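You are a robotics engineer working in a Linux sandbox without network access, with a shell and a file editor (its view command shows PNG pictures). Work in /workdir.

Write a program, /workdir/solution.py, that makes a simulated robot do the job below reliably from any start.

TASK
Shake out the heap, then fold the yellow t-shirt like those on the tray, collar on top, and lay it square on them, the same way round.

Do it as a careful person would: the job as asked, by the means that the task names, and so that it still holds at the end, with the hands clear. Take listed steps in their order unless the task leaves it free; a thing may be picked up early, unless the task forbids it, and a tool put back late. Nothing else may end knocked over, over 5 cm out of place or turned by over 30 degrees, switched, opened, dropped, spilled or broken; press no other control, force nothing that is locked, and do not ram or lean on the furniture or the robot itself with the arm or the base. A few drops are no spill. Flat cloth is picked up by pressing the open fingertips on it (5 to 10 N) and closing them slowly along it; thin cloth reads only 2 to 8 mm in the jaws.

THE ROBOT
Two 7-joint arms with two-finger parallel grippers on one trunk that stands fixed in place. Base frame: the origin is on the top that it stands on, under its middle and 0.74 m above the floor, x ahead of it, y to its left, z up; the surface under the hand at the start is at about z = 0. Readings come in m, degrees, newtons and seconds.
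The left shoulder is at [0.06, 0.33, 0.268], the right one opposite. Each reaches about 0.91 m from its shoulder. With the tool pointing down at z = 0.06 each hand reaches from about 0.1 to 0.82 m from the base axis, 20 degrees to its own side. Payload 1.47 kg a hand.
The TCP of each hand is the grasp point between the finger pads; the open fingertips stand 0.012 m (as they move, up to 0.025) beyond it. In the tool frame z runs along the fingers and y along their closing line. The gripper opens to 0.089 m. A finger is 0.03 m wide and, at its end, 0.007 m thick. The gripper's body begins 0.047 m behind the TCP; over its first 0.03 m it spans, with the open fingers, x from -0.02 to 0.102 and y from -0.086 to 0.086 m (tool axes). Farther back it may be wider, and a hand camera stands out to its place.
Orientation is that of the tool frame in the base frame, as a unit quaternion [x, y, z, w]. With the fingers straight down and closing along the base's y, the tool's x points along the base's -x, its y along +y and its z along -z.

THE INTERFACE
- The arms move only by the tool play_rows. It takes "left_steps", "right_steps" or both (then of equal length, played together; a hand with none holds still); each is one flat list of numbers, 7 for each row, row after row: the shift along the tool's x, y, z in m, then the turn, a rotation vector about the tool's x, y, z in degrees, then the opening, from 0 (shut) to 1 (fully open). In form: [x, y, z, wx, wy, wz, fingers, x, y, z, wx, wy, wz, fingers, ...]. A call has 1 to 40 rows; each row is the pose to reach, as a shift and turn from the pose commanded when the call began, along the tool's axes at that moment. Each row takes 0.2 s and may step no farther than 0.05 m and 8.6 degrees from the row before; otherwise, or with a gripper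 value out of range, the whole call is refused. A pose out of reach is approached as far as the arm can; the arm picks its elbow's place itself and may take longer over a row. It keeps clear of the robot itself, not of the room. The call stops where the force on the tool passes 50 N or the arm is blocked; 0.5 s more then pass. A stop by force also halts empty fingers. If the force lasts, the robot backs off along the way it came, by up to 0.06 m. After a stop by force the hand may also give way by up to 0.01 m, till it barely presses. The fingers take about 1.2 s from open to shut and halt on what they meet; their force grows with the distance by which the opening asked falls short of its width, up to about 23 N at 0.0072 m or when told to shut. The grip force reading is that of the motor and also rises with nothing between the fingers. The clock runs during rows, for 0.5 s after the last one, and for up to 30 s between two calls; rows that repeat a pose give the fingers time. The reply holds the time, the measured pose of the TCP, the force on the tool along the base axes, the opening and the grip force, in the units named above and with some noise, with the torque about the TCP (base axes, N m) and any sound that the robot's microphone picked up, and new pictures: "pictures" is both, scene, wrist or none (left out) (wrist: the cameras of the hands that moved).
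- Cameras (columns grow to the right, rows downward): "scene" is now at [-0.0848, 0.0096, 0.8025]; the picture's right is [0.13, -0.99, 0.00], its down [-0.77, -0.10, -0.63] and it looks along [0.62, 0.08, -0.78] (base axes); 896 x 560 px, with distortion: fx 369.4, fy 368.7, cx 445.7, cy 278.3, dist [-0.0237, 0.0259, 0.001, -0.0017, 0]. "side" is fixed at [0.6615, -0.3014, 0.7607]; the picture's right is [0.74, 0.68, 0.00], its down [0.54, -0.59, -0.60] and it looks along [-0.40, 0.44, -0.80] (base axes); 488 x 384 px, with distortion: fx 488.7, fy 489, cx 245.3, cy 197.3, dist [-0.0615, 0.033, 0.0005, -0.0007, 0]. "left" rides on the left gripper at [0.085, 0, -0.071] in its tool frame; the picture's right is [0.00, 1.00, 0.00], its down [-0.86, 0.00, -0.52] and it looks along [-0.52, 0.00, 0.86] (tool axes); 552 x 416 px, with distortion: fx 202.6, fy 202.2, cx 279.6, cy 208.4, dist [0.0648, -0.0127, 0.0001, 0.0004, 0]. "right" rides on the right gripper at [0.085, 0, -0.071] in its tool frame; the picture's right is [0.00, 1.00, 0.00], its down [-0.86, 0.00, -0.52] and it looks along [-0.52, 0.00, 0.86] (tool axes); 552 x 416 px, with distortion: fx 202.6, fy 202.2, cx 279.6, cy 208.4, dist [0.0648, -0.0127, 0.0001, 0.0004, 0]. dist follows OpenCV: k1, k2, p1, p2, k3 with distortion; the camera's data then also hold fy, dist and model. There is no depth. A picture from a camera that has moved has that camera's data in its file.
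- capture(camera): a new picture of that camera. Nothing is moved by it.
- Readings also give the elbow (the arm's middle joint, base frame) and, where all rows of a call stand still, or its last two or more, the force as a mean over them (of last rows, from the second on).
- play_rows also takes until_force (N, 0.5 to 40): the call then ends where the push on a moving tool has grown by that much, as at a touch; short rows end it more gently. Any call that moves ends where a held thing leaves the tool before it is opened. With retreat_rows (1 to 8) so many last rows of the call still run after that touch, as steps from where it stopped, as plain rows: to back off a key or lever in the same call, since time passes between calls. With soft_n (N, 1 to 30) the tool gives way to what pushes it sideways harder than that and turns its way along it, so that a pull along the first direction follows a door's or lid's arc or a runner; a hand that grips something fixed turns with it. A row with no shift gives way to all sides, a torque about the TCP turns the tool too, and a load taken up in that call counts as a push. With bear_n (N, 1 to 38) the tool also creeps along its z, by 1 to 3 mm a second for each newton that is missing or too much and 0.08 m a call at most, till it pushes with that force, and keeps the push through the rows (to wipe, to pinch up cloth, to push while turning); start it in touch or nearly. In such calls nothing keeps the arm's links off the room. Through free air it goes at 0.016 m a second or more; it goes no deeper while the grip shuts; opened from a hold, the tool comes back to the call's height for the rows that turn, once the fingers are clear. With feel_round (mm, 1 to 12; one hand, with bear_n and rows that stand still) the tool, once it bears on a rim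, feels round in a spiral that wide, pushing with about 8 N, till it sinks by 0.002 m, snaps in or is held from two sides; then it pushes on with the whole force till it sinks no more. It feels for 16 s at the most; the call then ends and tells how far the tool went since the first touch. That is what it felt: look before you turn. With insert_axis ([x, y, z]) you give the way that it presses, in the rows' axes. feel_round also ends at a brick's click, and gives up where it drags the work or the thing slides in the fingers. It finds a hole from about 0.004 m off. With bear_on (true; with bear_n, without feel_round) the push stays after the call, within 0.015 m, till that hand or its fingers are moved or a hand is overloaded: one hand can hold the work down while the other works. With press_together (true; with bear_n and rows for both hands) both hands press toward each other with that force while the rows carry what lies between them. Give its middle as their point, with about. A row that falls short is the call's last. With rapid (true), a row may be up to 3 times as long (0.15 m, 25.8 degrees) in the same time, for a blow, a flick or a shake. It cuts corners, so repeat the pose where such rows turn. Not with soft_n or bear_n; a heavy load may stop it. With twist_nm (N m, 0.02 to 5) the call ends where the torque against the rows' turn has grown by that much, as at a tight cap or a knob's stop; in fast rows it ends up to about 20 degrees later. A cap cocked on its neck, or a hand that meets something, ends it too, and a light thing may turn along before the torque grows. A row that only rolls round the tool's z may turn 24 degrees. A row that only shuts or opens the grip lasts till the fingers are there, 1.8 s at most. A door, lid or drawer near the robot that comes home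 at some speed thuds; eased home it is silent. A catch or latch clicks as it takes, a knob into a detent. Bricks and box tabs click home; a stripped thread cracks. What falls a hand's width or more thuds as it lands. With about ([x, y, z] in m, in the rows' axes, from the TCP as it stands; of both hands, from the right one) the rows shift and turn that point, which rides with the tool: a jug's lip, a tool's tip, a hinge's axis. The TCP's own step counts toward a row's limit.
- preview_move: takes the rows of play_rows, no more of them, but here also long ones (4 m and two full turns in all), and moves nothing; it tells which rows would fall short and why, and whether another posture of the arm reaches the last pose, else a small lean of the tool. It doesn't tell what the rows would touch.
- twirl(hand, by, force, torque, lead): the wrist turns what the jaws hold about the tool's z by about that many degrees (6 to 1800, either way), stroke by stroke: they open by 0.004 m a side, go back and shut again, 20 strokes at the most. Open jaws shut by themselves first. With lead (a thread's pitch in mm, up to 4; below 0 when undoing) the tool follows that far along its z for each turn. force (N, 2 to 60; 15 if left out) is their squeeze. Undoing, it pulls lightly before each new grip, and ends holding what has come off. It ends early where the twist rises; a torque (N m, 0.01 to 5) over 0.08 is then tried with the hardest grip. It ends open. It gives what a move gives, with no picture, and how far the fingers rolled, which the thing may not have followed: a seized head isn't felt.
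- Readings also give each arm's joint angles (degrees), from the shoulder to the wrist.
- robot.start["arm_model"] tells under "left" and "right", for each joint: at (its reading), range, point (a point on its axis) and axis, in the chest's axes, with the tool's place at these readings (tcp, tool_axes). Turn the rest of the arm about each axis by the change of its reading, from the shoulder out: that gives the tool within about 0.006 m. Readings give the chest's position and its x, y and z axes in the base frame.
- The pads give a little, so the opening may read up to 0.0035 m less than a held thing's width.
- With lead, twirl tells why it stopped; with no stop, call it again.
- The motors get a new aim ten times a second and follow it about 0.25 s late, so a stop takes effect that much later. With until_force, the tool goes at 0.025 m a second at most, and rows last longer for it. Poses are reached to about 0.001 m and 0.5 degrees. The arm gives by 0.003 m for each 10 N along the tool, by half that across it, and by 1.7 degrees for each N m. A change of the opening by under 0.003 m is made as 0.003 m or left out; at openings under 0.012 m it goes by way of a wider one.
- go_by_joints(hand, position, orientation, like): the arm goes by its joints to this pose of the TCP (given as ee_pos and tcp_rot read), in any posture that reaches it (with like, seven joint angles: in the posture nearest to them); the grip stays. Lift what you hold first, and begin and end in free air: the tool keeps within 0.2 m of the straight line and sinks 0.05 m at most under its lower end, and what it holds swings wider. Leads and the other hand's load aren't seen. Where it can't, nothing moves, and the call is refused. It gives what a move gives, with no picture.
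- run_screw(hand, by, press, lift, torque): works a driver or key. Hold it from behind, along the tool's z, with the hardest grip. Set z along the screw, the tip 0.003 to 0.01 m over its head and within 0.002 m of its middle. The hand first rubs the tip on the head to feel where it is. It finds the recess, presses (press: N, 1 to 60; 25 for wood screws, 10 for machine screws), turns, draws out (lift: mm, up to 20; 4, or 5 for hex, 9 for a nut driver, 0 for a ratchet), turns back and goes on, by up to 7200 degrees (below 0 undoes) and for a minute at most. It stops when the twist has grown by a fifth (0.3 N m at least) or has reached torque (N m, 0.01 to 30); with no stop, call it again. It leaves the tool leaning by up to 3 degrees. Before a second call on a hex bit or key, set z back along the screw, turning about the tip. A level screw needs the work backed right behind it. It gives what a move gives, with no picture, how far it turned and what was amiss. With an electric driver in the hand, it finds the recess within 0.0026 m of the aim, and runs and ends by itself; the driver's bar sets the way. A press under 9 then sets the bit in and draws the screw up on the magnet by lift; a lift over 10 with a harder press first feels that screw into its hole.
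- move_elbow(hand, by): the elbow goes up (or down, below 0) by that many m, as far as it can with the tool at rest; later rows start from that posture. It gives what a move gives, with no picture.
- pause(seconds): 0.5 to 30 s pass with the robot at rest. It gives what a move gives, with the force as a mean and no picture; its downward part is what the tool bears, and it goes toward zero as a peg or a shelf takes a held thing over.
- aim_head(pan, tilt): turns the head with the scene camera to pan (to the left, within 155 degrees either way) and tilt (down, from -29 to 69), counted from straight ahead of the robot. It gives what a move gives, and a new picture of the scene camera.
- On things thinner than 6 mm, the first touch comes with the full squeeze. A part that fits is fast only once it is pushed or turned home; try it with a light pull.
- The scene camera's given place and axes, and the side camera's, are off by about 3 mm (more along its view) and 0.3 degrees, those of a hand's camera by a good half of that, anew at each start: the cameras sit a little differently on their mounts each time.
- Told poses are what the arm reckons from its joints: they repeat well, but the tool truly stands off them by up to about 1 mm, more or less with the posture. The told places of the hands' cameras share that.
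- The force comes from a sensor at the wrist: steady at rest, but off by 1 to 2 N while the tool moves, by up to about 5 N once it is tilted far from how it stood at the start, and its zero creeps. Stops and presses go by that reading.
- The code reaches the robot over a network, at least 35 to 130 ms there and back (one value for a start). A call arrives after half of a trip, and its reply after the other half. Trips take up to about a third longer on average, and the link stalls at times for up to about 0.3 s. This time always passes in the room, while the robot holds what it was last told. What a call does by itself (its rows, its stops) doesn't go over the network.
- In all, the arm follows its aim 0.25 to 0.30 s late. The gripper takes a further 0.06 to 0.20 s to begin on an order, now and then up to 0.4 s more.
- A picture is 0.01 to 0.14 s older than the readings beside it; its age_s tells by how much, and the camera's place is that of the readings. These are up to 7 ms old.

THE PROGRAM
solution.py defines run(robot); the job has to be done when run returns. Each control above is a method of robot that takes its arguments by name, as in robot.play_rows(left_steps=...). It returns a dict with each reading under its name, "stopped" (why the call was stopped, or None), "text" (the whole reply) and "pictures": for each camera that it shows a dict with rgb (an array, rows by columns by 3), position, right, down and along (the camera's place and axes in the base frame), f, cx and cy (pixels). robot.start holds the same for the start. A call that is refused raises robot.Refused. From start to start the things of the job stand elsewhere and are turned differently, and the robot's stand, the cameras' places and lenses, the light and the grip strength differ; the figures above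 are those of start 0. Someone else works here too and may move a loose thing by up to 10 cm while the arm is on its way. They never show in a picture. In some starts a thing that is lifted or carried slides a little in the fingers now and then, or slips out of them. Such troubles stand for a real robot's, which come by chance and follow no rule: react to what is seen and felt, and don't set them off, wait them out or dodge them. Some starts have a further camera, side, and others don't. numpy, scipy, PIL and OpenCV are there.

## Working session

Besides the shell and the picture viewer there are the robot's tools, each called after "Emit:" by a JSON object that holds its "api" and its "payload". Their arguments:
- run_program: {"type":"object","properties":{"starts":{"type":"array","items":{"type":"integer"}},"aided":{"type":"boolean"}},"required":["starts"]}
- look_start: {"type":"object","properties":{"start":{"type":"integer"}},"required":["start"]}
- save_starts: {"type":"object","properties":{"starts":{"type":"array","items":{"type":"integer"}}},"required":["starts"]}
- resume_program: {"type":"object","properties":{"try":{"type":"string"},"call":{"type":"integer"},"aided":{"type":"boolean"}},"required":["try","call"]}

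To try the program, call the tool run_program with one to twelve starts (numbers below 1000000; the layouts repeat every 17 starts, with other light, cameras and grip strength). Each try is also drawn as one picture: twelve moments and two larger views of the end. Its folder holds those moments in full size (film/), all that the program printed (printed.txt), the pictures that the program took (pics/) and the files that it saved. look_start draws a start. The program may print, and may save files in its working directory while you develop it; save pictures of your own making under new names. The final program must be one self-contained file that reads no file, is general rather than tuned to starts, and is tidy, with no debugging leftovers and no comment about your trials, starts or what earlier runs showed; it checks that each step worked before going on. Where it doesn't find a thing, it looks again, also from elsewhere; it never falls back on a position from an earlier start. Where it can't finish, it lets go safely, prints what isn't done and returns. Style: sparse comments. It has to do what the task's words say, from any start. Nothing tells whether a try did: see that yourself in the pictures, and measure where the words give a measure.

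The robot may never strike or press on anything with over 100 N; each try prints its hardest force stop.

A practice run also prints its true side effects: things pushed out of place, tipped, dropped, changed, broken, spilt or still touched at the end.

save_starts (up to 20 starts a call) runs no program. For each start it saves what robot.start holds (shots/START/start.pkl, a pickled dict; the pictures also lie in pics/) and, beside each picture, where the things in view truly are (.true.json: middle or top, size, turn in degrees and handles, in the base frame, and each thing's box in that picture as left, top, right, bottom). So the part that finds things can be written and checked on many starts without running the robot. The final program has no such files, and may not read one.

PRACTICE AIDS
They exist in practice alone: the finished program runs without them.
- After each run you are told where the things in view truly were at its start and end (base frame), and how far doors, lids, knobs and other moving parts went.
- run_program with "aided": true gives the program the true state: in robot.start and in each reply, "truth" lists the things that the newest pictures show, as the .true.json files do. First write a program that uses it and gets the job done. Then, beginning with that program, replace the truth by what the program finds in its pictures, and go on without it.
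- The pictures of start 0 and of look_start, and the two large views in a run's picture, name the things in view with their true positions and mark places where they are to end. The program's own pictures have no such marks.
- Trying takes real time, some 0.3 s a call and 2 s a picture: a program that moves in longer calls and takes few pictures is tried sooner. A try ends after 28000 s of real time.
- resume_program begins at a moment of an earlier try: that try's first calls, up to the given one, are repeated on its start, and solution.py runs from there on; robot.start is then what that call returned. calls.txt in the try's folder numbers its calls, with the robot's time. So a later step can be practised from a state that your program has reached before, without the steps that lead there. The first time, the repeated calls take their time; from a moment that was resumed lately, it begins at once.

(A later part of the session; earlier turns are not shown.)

View /workdir/pics/t.png

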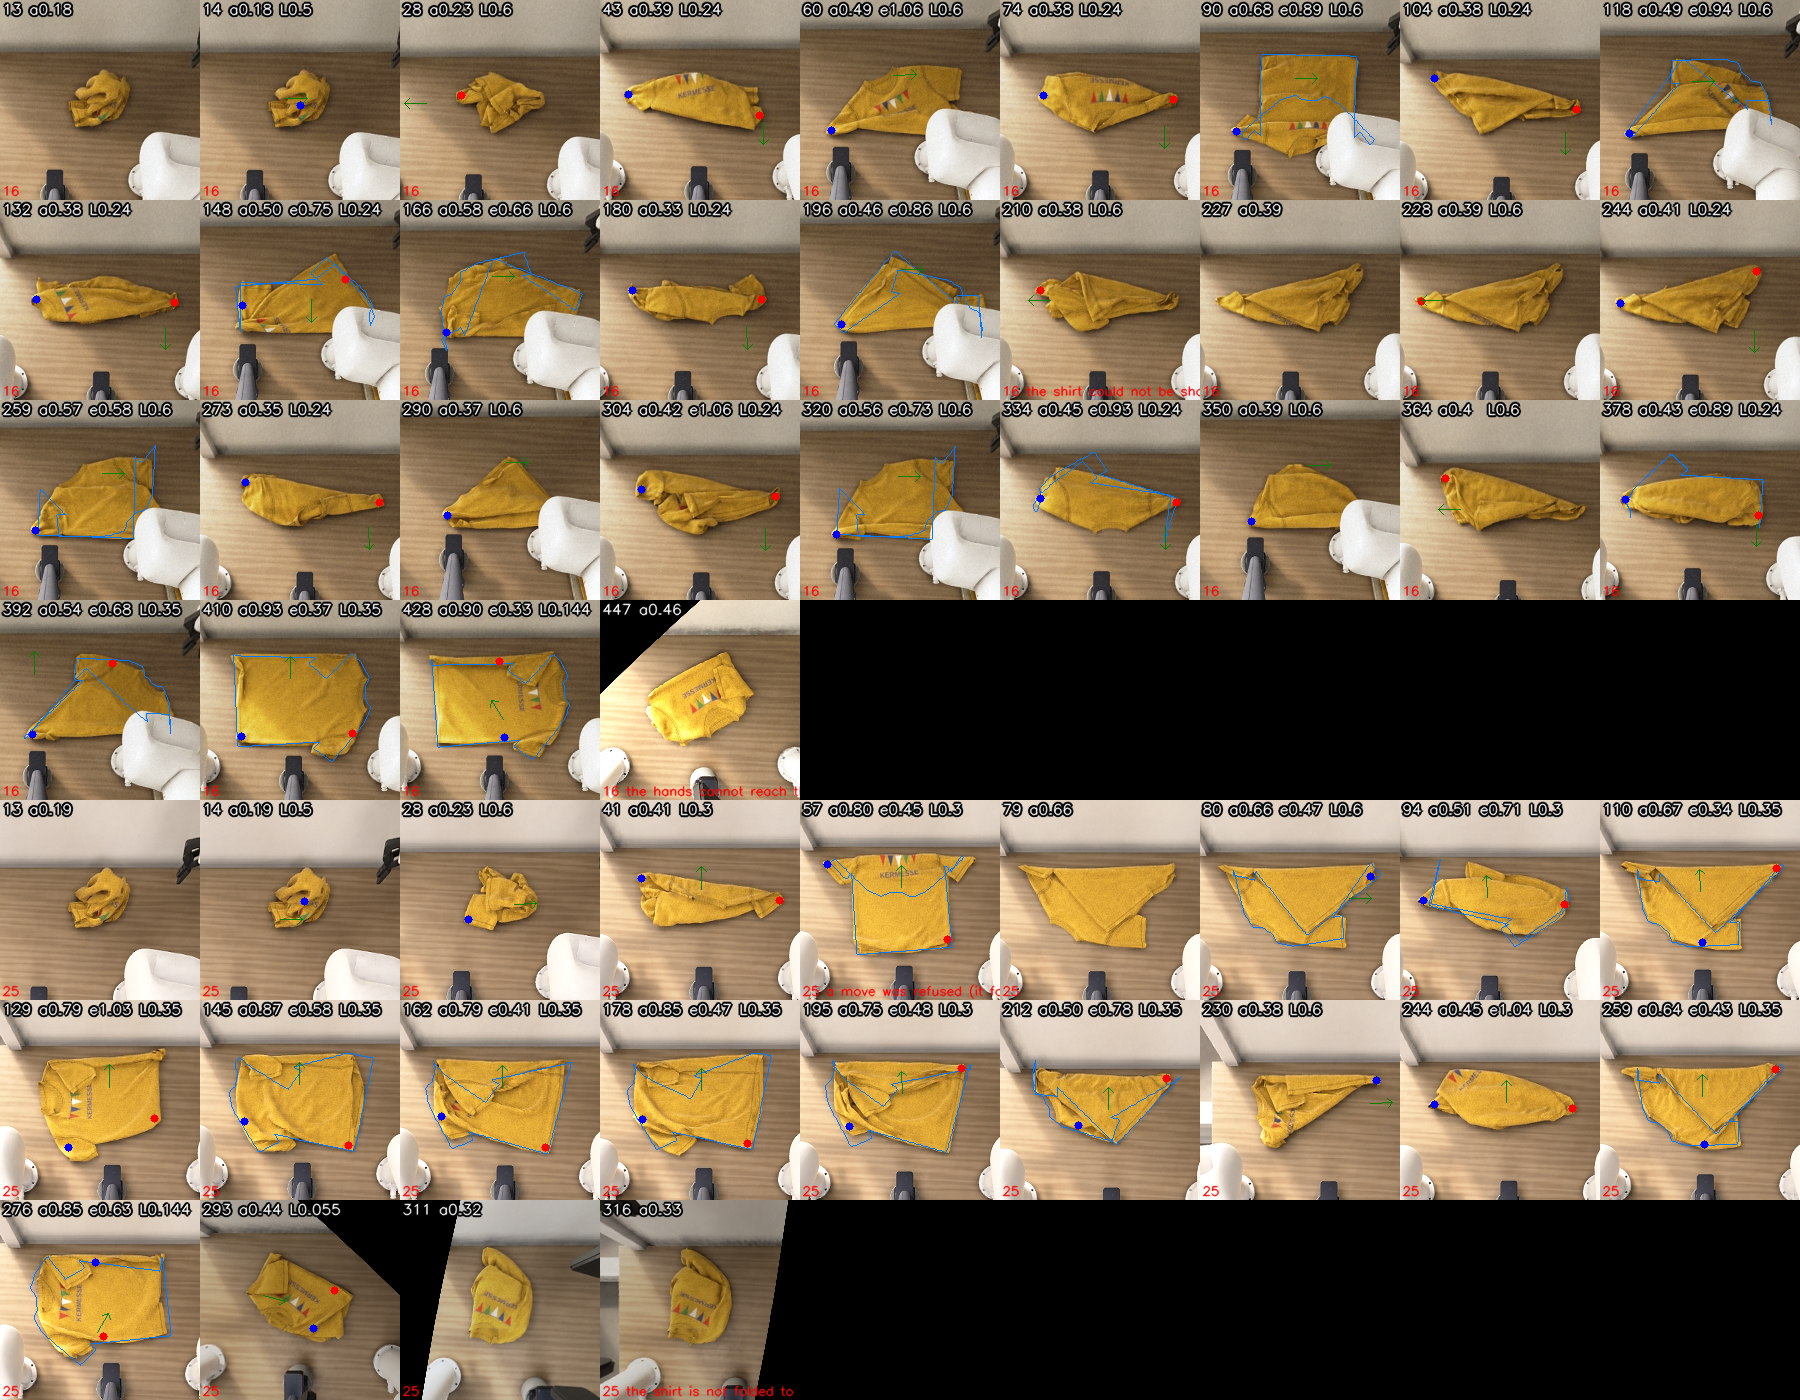

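```bash
cd /workdir; wc -l src/*; cat src/a_base.py src/c_arm.py
```

```text
   73 src/a_base.py
  139 src/b_see.py
   68 src/c_arm.py
  142 src/d_room.py
  167 src/e_plan.py
  212 src/f_arms.py
  205 src/g_carry.py
  207 src/h_shirt.py
  579 src/i_job.py
 1792 total
"""Shake out a t-shirt, fold it like those on the tray and lay it on them."""
import collections
import contextlib
import itertools

import cv2
import numpy as np
from scipy import ndimage, optimize
from scipy.spatial.transform import Rotation

HANDS = ("left", "right")
OTHER = {"left": "right", "right": "left"}
SIDE = {"left": 1, "right": -1}
UP = np.array([0.0, 0.0, 1.0])
INFEASIBLE = 200


class Setback(Exception):
    """A step did not work out; the shirt has to be looked at anew."""


class Missed(Setback):
    """The shirt was not taken up, so it still has the shape that it had."""


class Hopeless(Exception):
    """The job cannot be finished."""


def log(*a): open("log.txt", "a").write(" ".join(str(np.round(x, 3).tolist() if isinstance(x, (np.ndarray, float)) else x) for x in a) + "\n")  # DEV


def norm(v):
    return np.linalg.norm(v, axis=-1)


def dot(a, b):
    return (a * b).sum(-1)


def unit(v):
    return v / np.maximum(norm(v), 1e-9)[..., None]


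def heading(degrees):
    return np.stack([np.cos(np.radians(degrees)), np.sin(np.radians(degrees))], -1)


def bearing(v):
    return np.degrees(np.arctan2(v[..., 1], v[..., 0]))


def wrap(degrees):
    return (degrees + 180) % 360 - 180


def at(xy, z):
    xy = np.asarray(xy, float)[..., :2]
    return np.concatenate([xy, np.broadcast_to(z, xy.shape[:-1])[..., None]], -1)


def turned(points, degrees):
    c, s = heading(degrees)
    return np.asarray(points) @ np.array([[c, s], [-s, c]])


def short_of(value, limit):
    return np.maximum(limit - value, 0)


def segment_distance(points, a, b):
    t = np.clip(dot(points - a, b - a) / dot(b - a, b - a), 0, 1)
    return norm(points - a - t[..., None] * (b - a))


# ---------------------------------------------------------------- arm model

UPPER_ARM, FOREARM = (0.293, 0.0525), (0.3425, 0.0775)
WRIST_BACK, WRIST_OUT = 0.247, 0.076
LINK_RADII = np.array([0.058, 0.056, 0.056, 0.058, 0.055, 0.052, 0.044, 0.044, 0.047, 0.047,
                       0.046, 0.044, 0.044, 0.03, 0.03, 0.026, 0.028, 0.016])
HAND_LINKS, ROLLING_LINKS = slice(10, None), slice(13, 17)
TIP = 0.024
LENS = np.array([0.085, 0, -0.071])
LEANS = np.vstack([[0, 0]] + [size * heading(np.arange(n) * 360 / n) for size, n in ((12, 8), (24, 12), (36, 12))])


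def tool_frames(yaw, lean):
    """Tool axes (columns) for a camera bearing and a level vector by which the fingers lean."""
    lean = np.asarray(lean, float)
    yaw = np.broadcast_to(yaw, lean.shape[:-1])
    x = at(heading(yaw), 0)
    upright = np.stack([x, np.cross(-UP, x), np.broadcast_to(-UP, x.shape)], -1)
    tip = Rotation.from_rotvec(np.cross(-UP, at(lean, 0)).reshape(-1, 3), degrees=True)
    return tip.as_matrix().reshape(upright.shape) @ upright


class Posture:
    """Elbow-up postures of one arm for any number of tool poses."""

    def __init__(self, hand, shoulder, tcp, axes):
        x, y, z = axes[..., 0], axes[..., 1], axes[..., 2]
        upper, fore = np.hypot(*UPPER_ARM), np.hypot(*FOREARM)
        upper_kink, fore_kink = np.arctan2(*UPPER_ARM[::-1]), np.arctan2(*FOREARM[::-1])
        back = tcp - WRIST_BACK * z
        forearm = unit(at(tcp - shoulder, 0))
        for _ in range(6):
            out = unit(forearm - dot(forearm, z)[..., None] * z)
            wrist = back - WRIST_OUT * out
            reach = wrist - shoulder
            ahead = unit(at(reach, 0))
            span = np.clip(norm(reach), 0.08, upper + fore - 1e-3)
            inner = np.arccos((upper ** 2 + fore ** 2 - span ** 2) / (2 * upper * fore))
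            pitch = np.arctan2(norm(reach[..., :2]), reach[..., 2]) - np.arccos(
                (upper ** 2 + span ** 2 - fore ** 2) / (2 * upper * span))

            def along(angle):
                return np.sin(angle)[..., None] * ahead + np.cos(angle)[..., None] * UP

            fore_pitch = pitch + np.pi - inner + fore_kink
            forearm = along(fore_pitch)
        elbow = shoulder + upper * along(pitch)
        across = np.cross(UP, ahead)
        hinge = np.cross(out, z)
        mirror = -SIDE[hand]
        self.joints = np.stack([
            mirror * bearing(ahead), np.degrees(pitch - upper_kink), 0 * pitch,
            np.degrees(fore_pitch - pitch + upper_kink),
            mirror * np.degrees(np.arctan2(dot(np.cross(across, hinge), forearm), dot(across, hinge))),
            np.degrees(np.arccos(np.clip(dot(forearm, z), -1, 1))),
            mirror * np.degrees(np.arctan2(dot(np.cross(out, x), z), dot(out, x)))], -1)
        self.spare = upper + fore - norm(reach)
        self.radius = np.where(dot(ahead, tcp - shoulder) > 0, 1, -1) * norm(reach[..., :2])
        outward = SIDE[hand] * across
        self.links = np.stack([
            shoulder - 0.065 * outward, shoulder + 0.13 * along(pitch - upper_kink) - 0.025 * outward,
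            shoulder + 0.22 * along(pitch - upper_kink), elbow, elbow + 0.065 * outward,
            wrist - 0.28 * forearm + 0.03 * outward, wrist - 0.19 * forearm, wrist - 0.11 * forearm,
            wrist - 0.04 * forearm - 0.035 * SIDE[hand] * hinge, wrist,
            back, tcp - 0.185 * z, tcp - 0.125 * z, tcp - 0.07 * z + 0.03 * y, tcp - 0.07 * z - 0.03 * y,
            tcp + 0.09 * x - 0.08 * z, tcp - 0.05 * x - 0.125 * z, tcp], -2)
```

```bash
cd /workdir; cat src/e_plan.py src/f_arms.py
```

```text
# ---------------------------------------------------------------- planning

# A pose is the fingertips' x, y, z, the bearing of the hand's camera and the lean of the fingers.
# A waypoint adds how far the planner may change that lean, along and across the camera's bearing.
FIXED, ON_TABLE, SLIGHT, MODEST, FREE = (0, 0), (25, 0), (13, 13), (25, 25), (37, 37)
COARSE, FINE = (0.09, 25), (0.04, 12)
CORNER_SHIFT = 0.00045  # m per degree: a leaning finger pinches with its lower corner


def waypoints(tips, yaw, leeway, lean=(0, 0)):
    tips = np.atleast_2d(tips)
    way = np.zeros((len(tips), 8))
    way[:, :3], way[:, 3], way[:, 4:6], way[:, 6:] = tips, yaw, lean, leeway
    return way


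def staying(pose, count=1):
    return np.tile(np.r_[pose[:6], FIXED], (count, 1))


def subdivided(ways, step, turn):
    """The hands' ways in equally many short steps, and where their original points went."""
    changes = [np.diff(way, axis=0) for way in ways.values()]
    counts = np.max([np.maximum(norm(d[:, :3]) / step, (np.abs(d[:, 3]) + norm(d[:, 4:6])) / turn)
                     for d in changes], axis=0)
    marks = np.r_[0, np.cumsum(np.maximum(np.ceil(counts), 1))].astype(int)
    steps = np.arange(marks[-1] + 1)
    return {hand: np.stack([np.interp(steps, marks, column) for column in way.T], -1)
            for hand, way in ways.items()}, marks


class Choices:
    """The leans that one hand may take at each of its waypoints, with their prices."""

    def __init__(self, room, hand, way, penalty):
        allowed = (np.abs(LEANS) <= way[:, None, 6:] + 1e-6).all(-1)
        point, lean = np.nonzero(allowed)
        poses = way[point, :6]
        poses[:, 4:] += placed(LEANS, at(0 * way[:, :2], way[:, 3]))[point, lean]
        pinching = way[point, 6] > way[point, 7]
        poses[pinching, :2] += CORNER_SHIFT * poses[pinching, 4:]
        posture = room.posture(hand, poses)
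        cost = price(room.arm_strain(hand, posture)) + (norm(LEANS[lean]) / np.where(pinching, 14, 45)) ** np.where(pinching, 3, 2)
        self.poses, self.links, self.cost = [], [], []
        for k in range(len(way)):
            here = np.flatnonzero(point == k)
            here = here[cost[here] < cost[here].min() + INFEASIBLE / 2]
            self.poses.append(poses[here])
            self.links.append(posture.links[here].astype(np.float32))
            self.cost.append(cost[here])
        self.cost[0] += penalty
        self.least = sum(c.min() for c in self.cost)

    def changes(self, k):
        swing = norm(self.poses[k - 1][:, None, 4:] - self.poses[k][:, 4:])
        return (swing / 35) ** 2 + 2 * (swing > 26)


def arm_gap(left, right):
    """Least distance between the arms for each pair of their postures."""
    radii = LINK_RADII + 0.03 * (np.arange(len(LINK_RADII)) < 5)
    reach = [norm(links - links[:1]).max(0) + radii for links in (left, right)]
    a, b = np.nonzero(norm(left[0][:, None] - right[0]) - reach[0][:, None] - reach[1] < 0.04)
    if not len(a):
        return np.ones((len(left), len(right)))
    p, q = left[:, a].transpose(1, 0, 2), right[:, b].transpose(1, 0, 2)
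    squares = dot(p, p)[:, :, None] + dot(q, q)[:, None] - 2 * p @ q.transpose(0, 2, 1)
    return (np.sqrt(np.abs(squares)) - (radii[a] + radii[b]).astype(np.float32)[:, None, None]).min(0)


def best_leans(left, right):
    """The cheapest poses of both hands along their ways, by dynamic programming."""
    total, trail = 0, []
    for k in range(len(left.cost)):
        if k:
            by_left = total[:, None, :] + left.changes(k)[:, :, None]
            by_right = by_left.min(0)[:, :, None] + right.changes(k)
            trail.append((by_left.argmin(0), by_right.argmin(1)))
            total = by_right.min(1)
        near = strain(arm_gap(left.links[k], right.links[k]), 0.035, 0.008)
        total = total + left.cost[k][:, None] + right.cost[k] + price(near)
    picks = [np.unravel_index(total.argmin(), total.shape)]
    for from_left, from_right in reversed(trail):
        i, j = picks[0]
        picks.insert(0, (from_left[i, from_right[i, j]], from_right[i, j]))
    return total.min(), {hand: np.array([poses[pick[n]] for poses, pick in zip(choices.poses, picks)])
                         for n, (hand, choices) in enumerate(zip(HANDS, (left, right)))}


class Plan:
    """Poses for both hands; each may be rolled by any of the given angles, the first two preferred."""

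    def __init__(self, room, ways, rolls=None, reluctance=3, spacing=COARSE):
        ways, self.marks = subdivided(ways, *spacing)
        options = [[Choices(room, hand, ways[hand] + np.eye(8)[3] * roll, reluctance * (n > 1))
                    for n, roll in enumerate((rolls or {}).get(hand, [0]))] for hand in HANDS]
        self.cost, self.poses = np.inf, None
        for left, right in sorted(itertools.product(*options), key=lambda pair: pair[0].least + pair[1].least):
            if left.least + right.least < min(self.cost, np.inf if self.poses is None else INFEASIBLE):
                cost, poses = best_leans(left, right)
                if cost < self.cost:
                    self.cost, self.poses = cost, poses
        self.feasible = self.cost < INFEASIBLE

    def pose(self, hand, key):
        return self.poses[hand][self.marks[key]]

    def leg(self, first, last, hands):
        return {hand: self.poses[hand][self.marks[first] + 1:self.marks[last] + 1] for hand in hands}


def travel_way(room, hand, start, goal, height):
    """Eight waypoints through free air: up, across and down, never winding the wrist through its stop."""
    share = np.linspace(0, 1, 6)[:, None]
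    ends = np.array([start[:3], goal[:3]])
    if np.allclose(start, goal):
        return staying(start, 8)
    if norm(ends[0, :2] - ends[1, :2]) > 0.04:
        ends[:, 2] = np.maximum(ends[:, 2], height)
    tips = ends[0] + share * (ends[1] - ends[0])
    base, azimuths = room.shoulders[hand][:2], room.azimuth(hand, ends)
    if abs(azimuths[1] - azimuths[0]) > 60:
        radii = norm(ends[:, :2] - base)
        tips[:, :2] = base + (radii[0] + share * np.diff(radii)) * heading(azimuths[0] + share[:, 0] * np.diff(azimuths))
        tips[1:-1, :2] -= short_of(room.depth - tips[1:-1, :2] @ room.normal, 0.16)[:, None] * room.normal
    rolls = wrap(np.array([start[3], goal[3]]) - azimuths)
    way = waypoints(np.vstack([start[:3], tips, goal[:3]]), 0, FREE)
    way[:, 3] = room.azimuth(hand, way) + rolls[0] + np.array([0, 0, 0.1, 0.37, 0.63, 0.9, 1, 1]) * np.diff(rolls)
    way[:2, 4:], way[-2:, 4:] = np.r_[start[4:6], FIXED], np.r_[goal[4:6], FIXED]
    way[1, 6:] = way[-2, 6:] = SLIGHT
    return way


def plan_travel(room, starts, goals):
    """Both hands at once where that is easy, else one after the other; lower only if the rail is in the way."""
    plans = []
    for height in (0.15, 0.1):
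        ways = {hand: travel_way(room, hand, starts[hand], goals.get(hand, starts[hand]), height) for hand in HANDS}
        plans.append(Plan(room, ways, spacing=FINE))
        for first in HANDS if len(goals) == 2 and plans[-1].cost > 3 else ():
            second = OTHER[first]
            plans.append(Plan(room, {first: np.vstack([ways[first], staying(ways[first][-1], 7)]),
                                     second: np.vstack([staying(ways[second][0], 7), ways[second]])}, spacing=FINE))
        if any(plan.feasible for plan in plans):
            break
    return min(plans, key=lambda plan: plan.cost)


def viewing_pose(room, rest, points):
    """The hand, and its pose, whose camera sees all these points from as straight above as it can."""
    centre = points.mean(0)
    poses = np.array([np.r_[centre[:2] + turned(shift, yaw), height, yaw, lean] for yaw, height, shift, lean in itertools.product(
        range(0, 360, 20), (0.27, 0.33, 0.39), 0.06 * np.mgrid[-1:3, -2:3].reshape(2, -1).T, LEANS[[0, 1, 3, 5, 7]])])
    axes = tool_frames(poses[:, 3], poses[:, 4:])
    lens = poses[:, :3] + axes @ (LENS - TIP * UP)
    x, y, z = np.moveaxis((points - lens[:, None]) @ axes, -1, 0)
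    cut_off = worst(strain(-x / z, 0.7, 0.85), strain(x / z, 0.12, 0.22), strain(np.abs(y) / (0.86 * z - 0.52 * x), 0.95, 1.2))
    quality = 6 * cut_off.max(-1) + (norm(lens[:, :2] - centre[:2]) / 0.2) ** 2 + 3 * poses[:, 2] + norm(poses[:, 4:]) / 40
    costs = []
    for hand in HANDS:
        posture, other = room.posture(hand, poses), room.posture(OTHER[hand], rest[OTHER[hand]][None])
        near = strain(arm_gap(posture.links, other.links)[:, 0], 0.06, 0.015)
        costs.append(quality + 2 * price(room.arm_strain(hand, posture)) + price(near) + strain(np.abs(posture.joints[:, 6]), 45, 135))
    which, k = np.unravel_index(np.argmin(costs), np.shape(costs))
    return HANDS[which], poses[k]


# ---------------------------------------------------------------- moving

class Arms:
    """Plays planned poses on the robot and checks that they are reached."""

    def __init__(self, robot, room):
        self.robot, self.room, self.reading = robot, room, robot.start
        self.opening = {hand: 1.0 for hand in HANDS}
        self.rest = {hand: self.resting_pose(hand) for hand in HANDS}

    def resting_pose(self, hand):
        """Drawn in above the table, as far out of the head's view as the walls allow."""
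        azimuths = SIDE[hand] * np.arange(10, -60, -5)
        tips = at(self.room.shoulders[hand][:2] + 0.21 * heading(azimuths), 0.28)
        poses = waypoints(tips, azimuths, FIXED)[:, :6]
        cost = price(self.room.arm_strain(hand, self.room.posture(hand, poses))) + 0.02 * np.arange(len(poses))
        return poses[cost.argmin()]

    def frame(self, hand):
        return np.array(self.reading[hand + "_ee_pos"], float), Rotation.from_quat(self.reading[hand + "_tcp_rot"])

    def pose(self, hand):
        tcp, rotation = self.frame(hand)
        x, _, z = rotation.as_matrix().T
        lean = unit(z[:2]) * np.degrees(np.arccos(np.clip(-z[2], -1, 1)))
        along = tool_frames(0, lean).T @ x
        return np.r_[tcp + TIP * z, -bearing(along), lean]

    def poses(self):
        return {hand: self.pose(hand) for hand in HANDS}

    def holds(self, hand):
        return self.reading[hand + "_gripper_width"] > 0.0012

    def check_hold(self, hands):
        if not all(self.holds(hand) for hand in hands):
            raise Setback("the cloth is not in the fingers")

    def play(self, poses, step=0.045, linger=0, **options):
        """Goes through these poses; tells whether something stopped the hands."""
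        ways = {}
        for hand, way in poses.items():
            way = np.vstack([self.pose(hand), np.atleast_2d(way)[:, :6]])
            way[0, 3] = way[1, 3] + wrap(way[0, 3] - way[1, 3])
            ways[hand] = way
        ways, _ = subdivided(ways, step, 8)
        ways = {hand: np.vstack([way[1:]] + [way[-1:]] * linger) for hand, way in ways.items()}
        for first in range(0, len(next(iter(ways.values()))), 40):
            part = {hand: way[first:first + 40] for hand, way in ways.items()}
            self.call(self.robot.play_rows, **{hand + "_steps": self.rows(hand, way) for hand, way in part.items()},
                      **options)
            if "until_force" in options and self.reading["stopped"]:
                return True
            for hand, way in part.items():
                miss = self.pose(hand) - way[-1]
                if "bear_n" not in options and (norm(miss[:3]) > 0.025 or abs(wrap(miss[3])) + norm(miss[4:]) > 15):
                    log("short", hand, miss, self.reading["text"][:600])  # DEV
                    raise Setback(f"the {hand} hand did not get where it should")
        return False

    def rows(self, hand, way):
        tcp, rotation = self.frame(hand)
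        axes = tool_frames(way[:, 3], way[:, 4:])
        shifts = rotation.inv().apply(way[:, :3] - TIP * axes[..., 2] - tcp)
        turns = (rotation.inv() * Rotation.from_matrix(axes)).as_rotvec(degrees=True)
        return np.c_[shifts, turns, np.broadcast_to(self.opening[hand], len(way))].ravel().tolist()

    def call(self, control, **arguments):
        try:
            self.reading = control(**arguments)
        except self.robot.Refused as refusal:
            raise Setback(f"a move was refused ({refusal})")
        for h in HANDS:  # DEV
            if h + "_steps" in arguments or arguments.get("hand") == h:  # DEV
                log("   ", h[0], self.reading["t"], np.round(self.pose(h)[:3], 3), self.pose(h)[3:].round().astype(int), "F", self.reading[h + "_force"], "w", "%.4f" % self.reading[h + "_gripper_width"], [round(v) for v in self.reading[h + "_joint angles"]], (self.reading["stopped"] or "")[:90])  # DEV

    def still_rows(self, openings, **options):
        steps = [value for opening in openings for value in [0.0] * 6 + [float(opening)]]
        self.call(self.robot.play_rows, **{hand + "_steps": steps for hand in options.pop("hands")}, **options)

    def set_opening(self, hands, opening):
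        self.opening.update({hand: opening for hand in hands})
        self.still_rows([opening], hands=hands)

    def pinch(self, hands):
        """Presses the open fingertips on the cloth and closes them slowly along it."""
        opening = self.opening[hands[0]]
        self.opening.update({hand: 0.0 for hand in hands})
        self.still_rows([opening] * 3 + [opening / 2, 0], hands=hands, bear_n=7)

    def settle(self, hand, tolerance=14):
        """Brings the arm back to its elbow-up posture, from which it drifts as it moves."""
        pose, joints = self.pose(hand), np.array(self.reading[hand + "_joint angles"])
        if abs(joints[2]) > 80 and abs(joints[1]) > 25:
            # A shoulder that has turned over is unwound with the upper arm upright, where the hand swings least.
            azimuth = -40 * SIDE[hand]
            upright = np.r_[self.room.shoulders[hand][:2] + 0.4 * heading(azimuth), 0.22, azimuth, 0, 0]
            if self.glide({hand: upright}, only_if_clear=True):
                self.by_joints(hand, upright)
                self.glide({hand: pose})
                joints = self.reading[hand + "_joint angles"]
        if np.abs(self.room.posture(hand, pose).joints - joints).max() > tolerance:
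            self.by_joints(hand, pose)

    def by_joints(self, hand, pose):
        axes = tool_frames(pose[3], pose[4:])
        self.call(self.robot.go_by_joints, hand=hand, position=(pose[:3] - TIP * axes[:, 2]).tolist(),
                  orientation=Rotation.from_matrix(axes).as_quat().tolist(), like=self.room.posture(hand, pose).joints.tolist())

    def glide(self, goals, only_if_clear=False, retries=2):
        plan = plan_travel(self.room, self.poses(), goals)
        log("  travel", round(plan.cost, 1))  # DEV
        try:
            if plan.feasible or not only_if_clear:
                self.play({hand: plan.poses[hand][1:] for hand in goals})
        except Setback:
            if self.reading["stopped"] or not retries:
                raise
            return self.glide(goals, only_if_clear, retries - 1)
        return plan.feasible

    def travel(self, goals, opening=None):
        if opening is not None:
            self.opening.update({hand: opening for hand in goals})
        self.glide(goals)
        for hand in goals:
            self.settle(hand)

    def approach(self, goals, opening):
        """Travels only by a way that is clear, if need be from the resting poses."""
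        self.make_way(goals)
        for _ in range(2):
            if plan_travel(self.room, self.poses(), goals).feasible:
                with contextlib.suppress(Setback):
                    return self.travel(goals, opening)
                break
            self.park()
        raise Missed("the hands found no clear way")

    def resting(self, hand):
        return norm(self.pose(hand)[:3] - self.rest[hand][:3]) < 0.02

    def park(self, hands=HANDS):
        goals = {hand: self.rest[hand] for hand in hands if not self.resting(hand)}
        if goals:
            self.travel(goals)

    def make_way(self, hands):
        if not all(hand in hands or self.resting(hand) for hand in HANDS):
            self.park()

    def draw_in(self):
        """From any posture: first away from the walls, then into the resting posture."""
        for hand in HANDS:
            pose, rest = self.pose(hand), self.rest[hand]
            try:
                self.play({hand: np.r_[rest[:2] + 0.03 * heading(rest[3] - SIDE[hand] * 45), rest[2:3], pose[3:]]})
            except Setback:
                pass
            self.by_joints(hand, rest)

    def set_down(self, hand):
        """Lays what one hand holds on a free part of the table."""
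        spots = places_on_table(self.room)[::24]
        tight = self.room.crowding(placed(patch(-0.15, 0.15, 0.15), spots)).mean(-1)
        spot = spots[(4 * tight + sum(self.room.effort(h, at(spots, 0.1)) for h in HANDS)).argmin()]
        pose = np.r_[spot[:2], 0.4, self.room.azimuth(hand, spot), 0, 0]
        plan = Plan(self.room, {hand: waypoints([pose[:3], at(spot, 0.08)], pose[3], FREE),
                                OTHER[hand]: staying(self.pose(OTHER[hand]), 2)})
        self.travel({hand: plan.pose(hand, 0)})
        self.play(plan.leg(0, 1, [hand]))

    def withdraw(self):
        """Sets down whatever the hands hold and parks them."""
        carrier = next((hand for hand in HANDS if self.opening[hand] == 0 and self.holds(hand)), None)
        try:
            if carrier:
                self.set_opening([OTHER[carrier]], 0.6)
                self.park([OTHER[carrier]])
                self.set_down(carrier)
        except Setback:
            pass
        try:
            self.set_opening(HANDS, 0.6)
            self.park()
        except Setback:
            self.draw_in()

    def shake(self, hands):
        top = {hand: self.pose(hand) for hand in hands}
        self.play({hand: [raised(pose, -0.12), pose] * 3 for hand, pose in top.items()}, step=0.14, linger=3, rapid=True)

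    def stretch(self, widest):
        """Draws the hands apart till the cloth between them is taut; gives their distance."""
        def apart(gap):
            poses = self.poses()
            line = poses["left"][:3] - poses["right"][:3]
            return {hand: pose + np.r_[SIDE[hand] * unit(line) * (gap - norm(line)) / 2, 0, 0, 0]
                    for hand, pose in poses.items()}

        if self.gap() < widest and self.play(apart(widest), step=0.02, until_force=2.5):
            self.play(apart(self.gap() - 0.01))
        return self.gap()

    def gap(self):
        return norm(self.pose("left")[:3] - self.pose("right")[:3])


def raised(pose, height):
    return pose + np.eye(6)[2] * height
```

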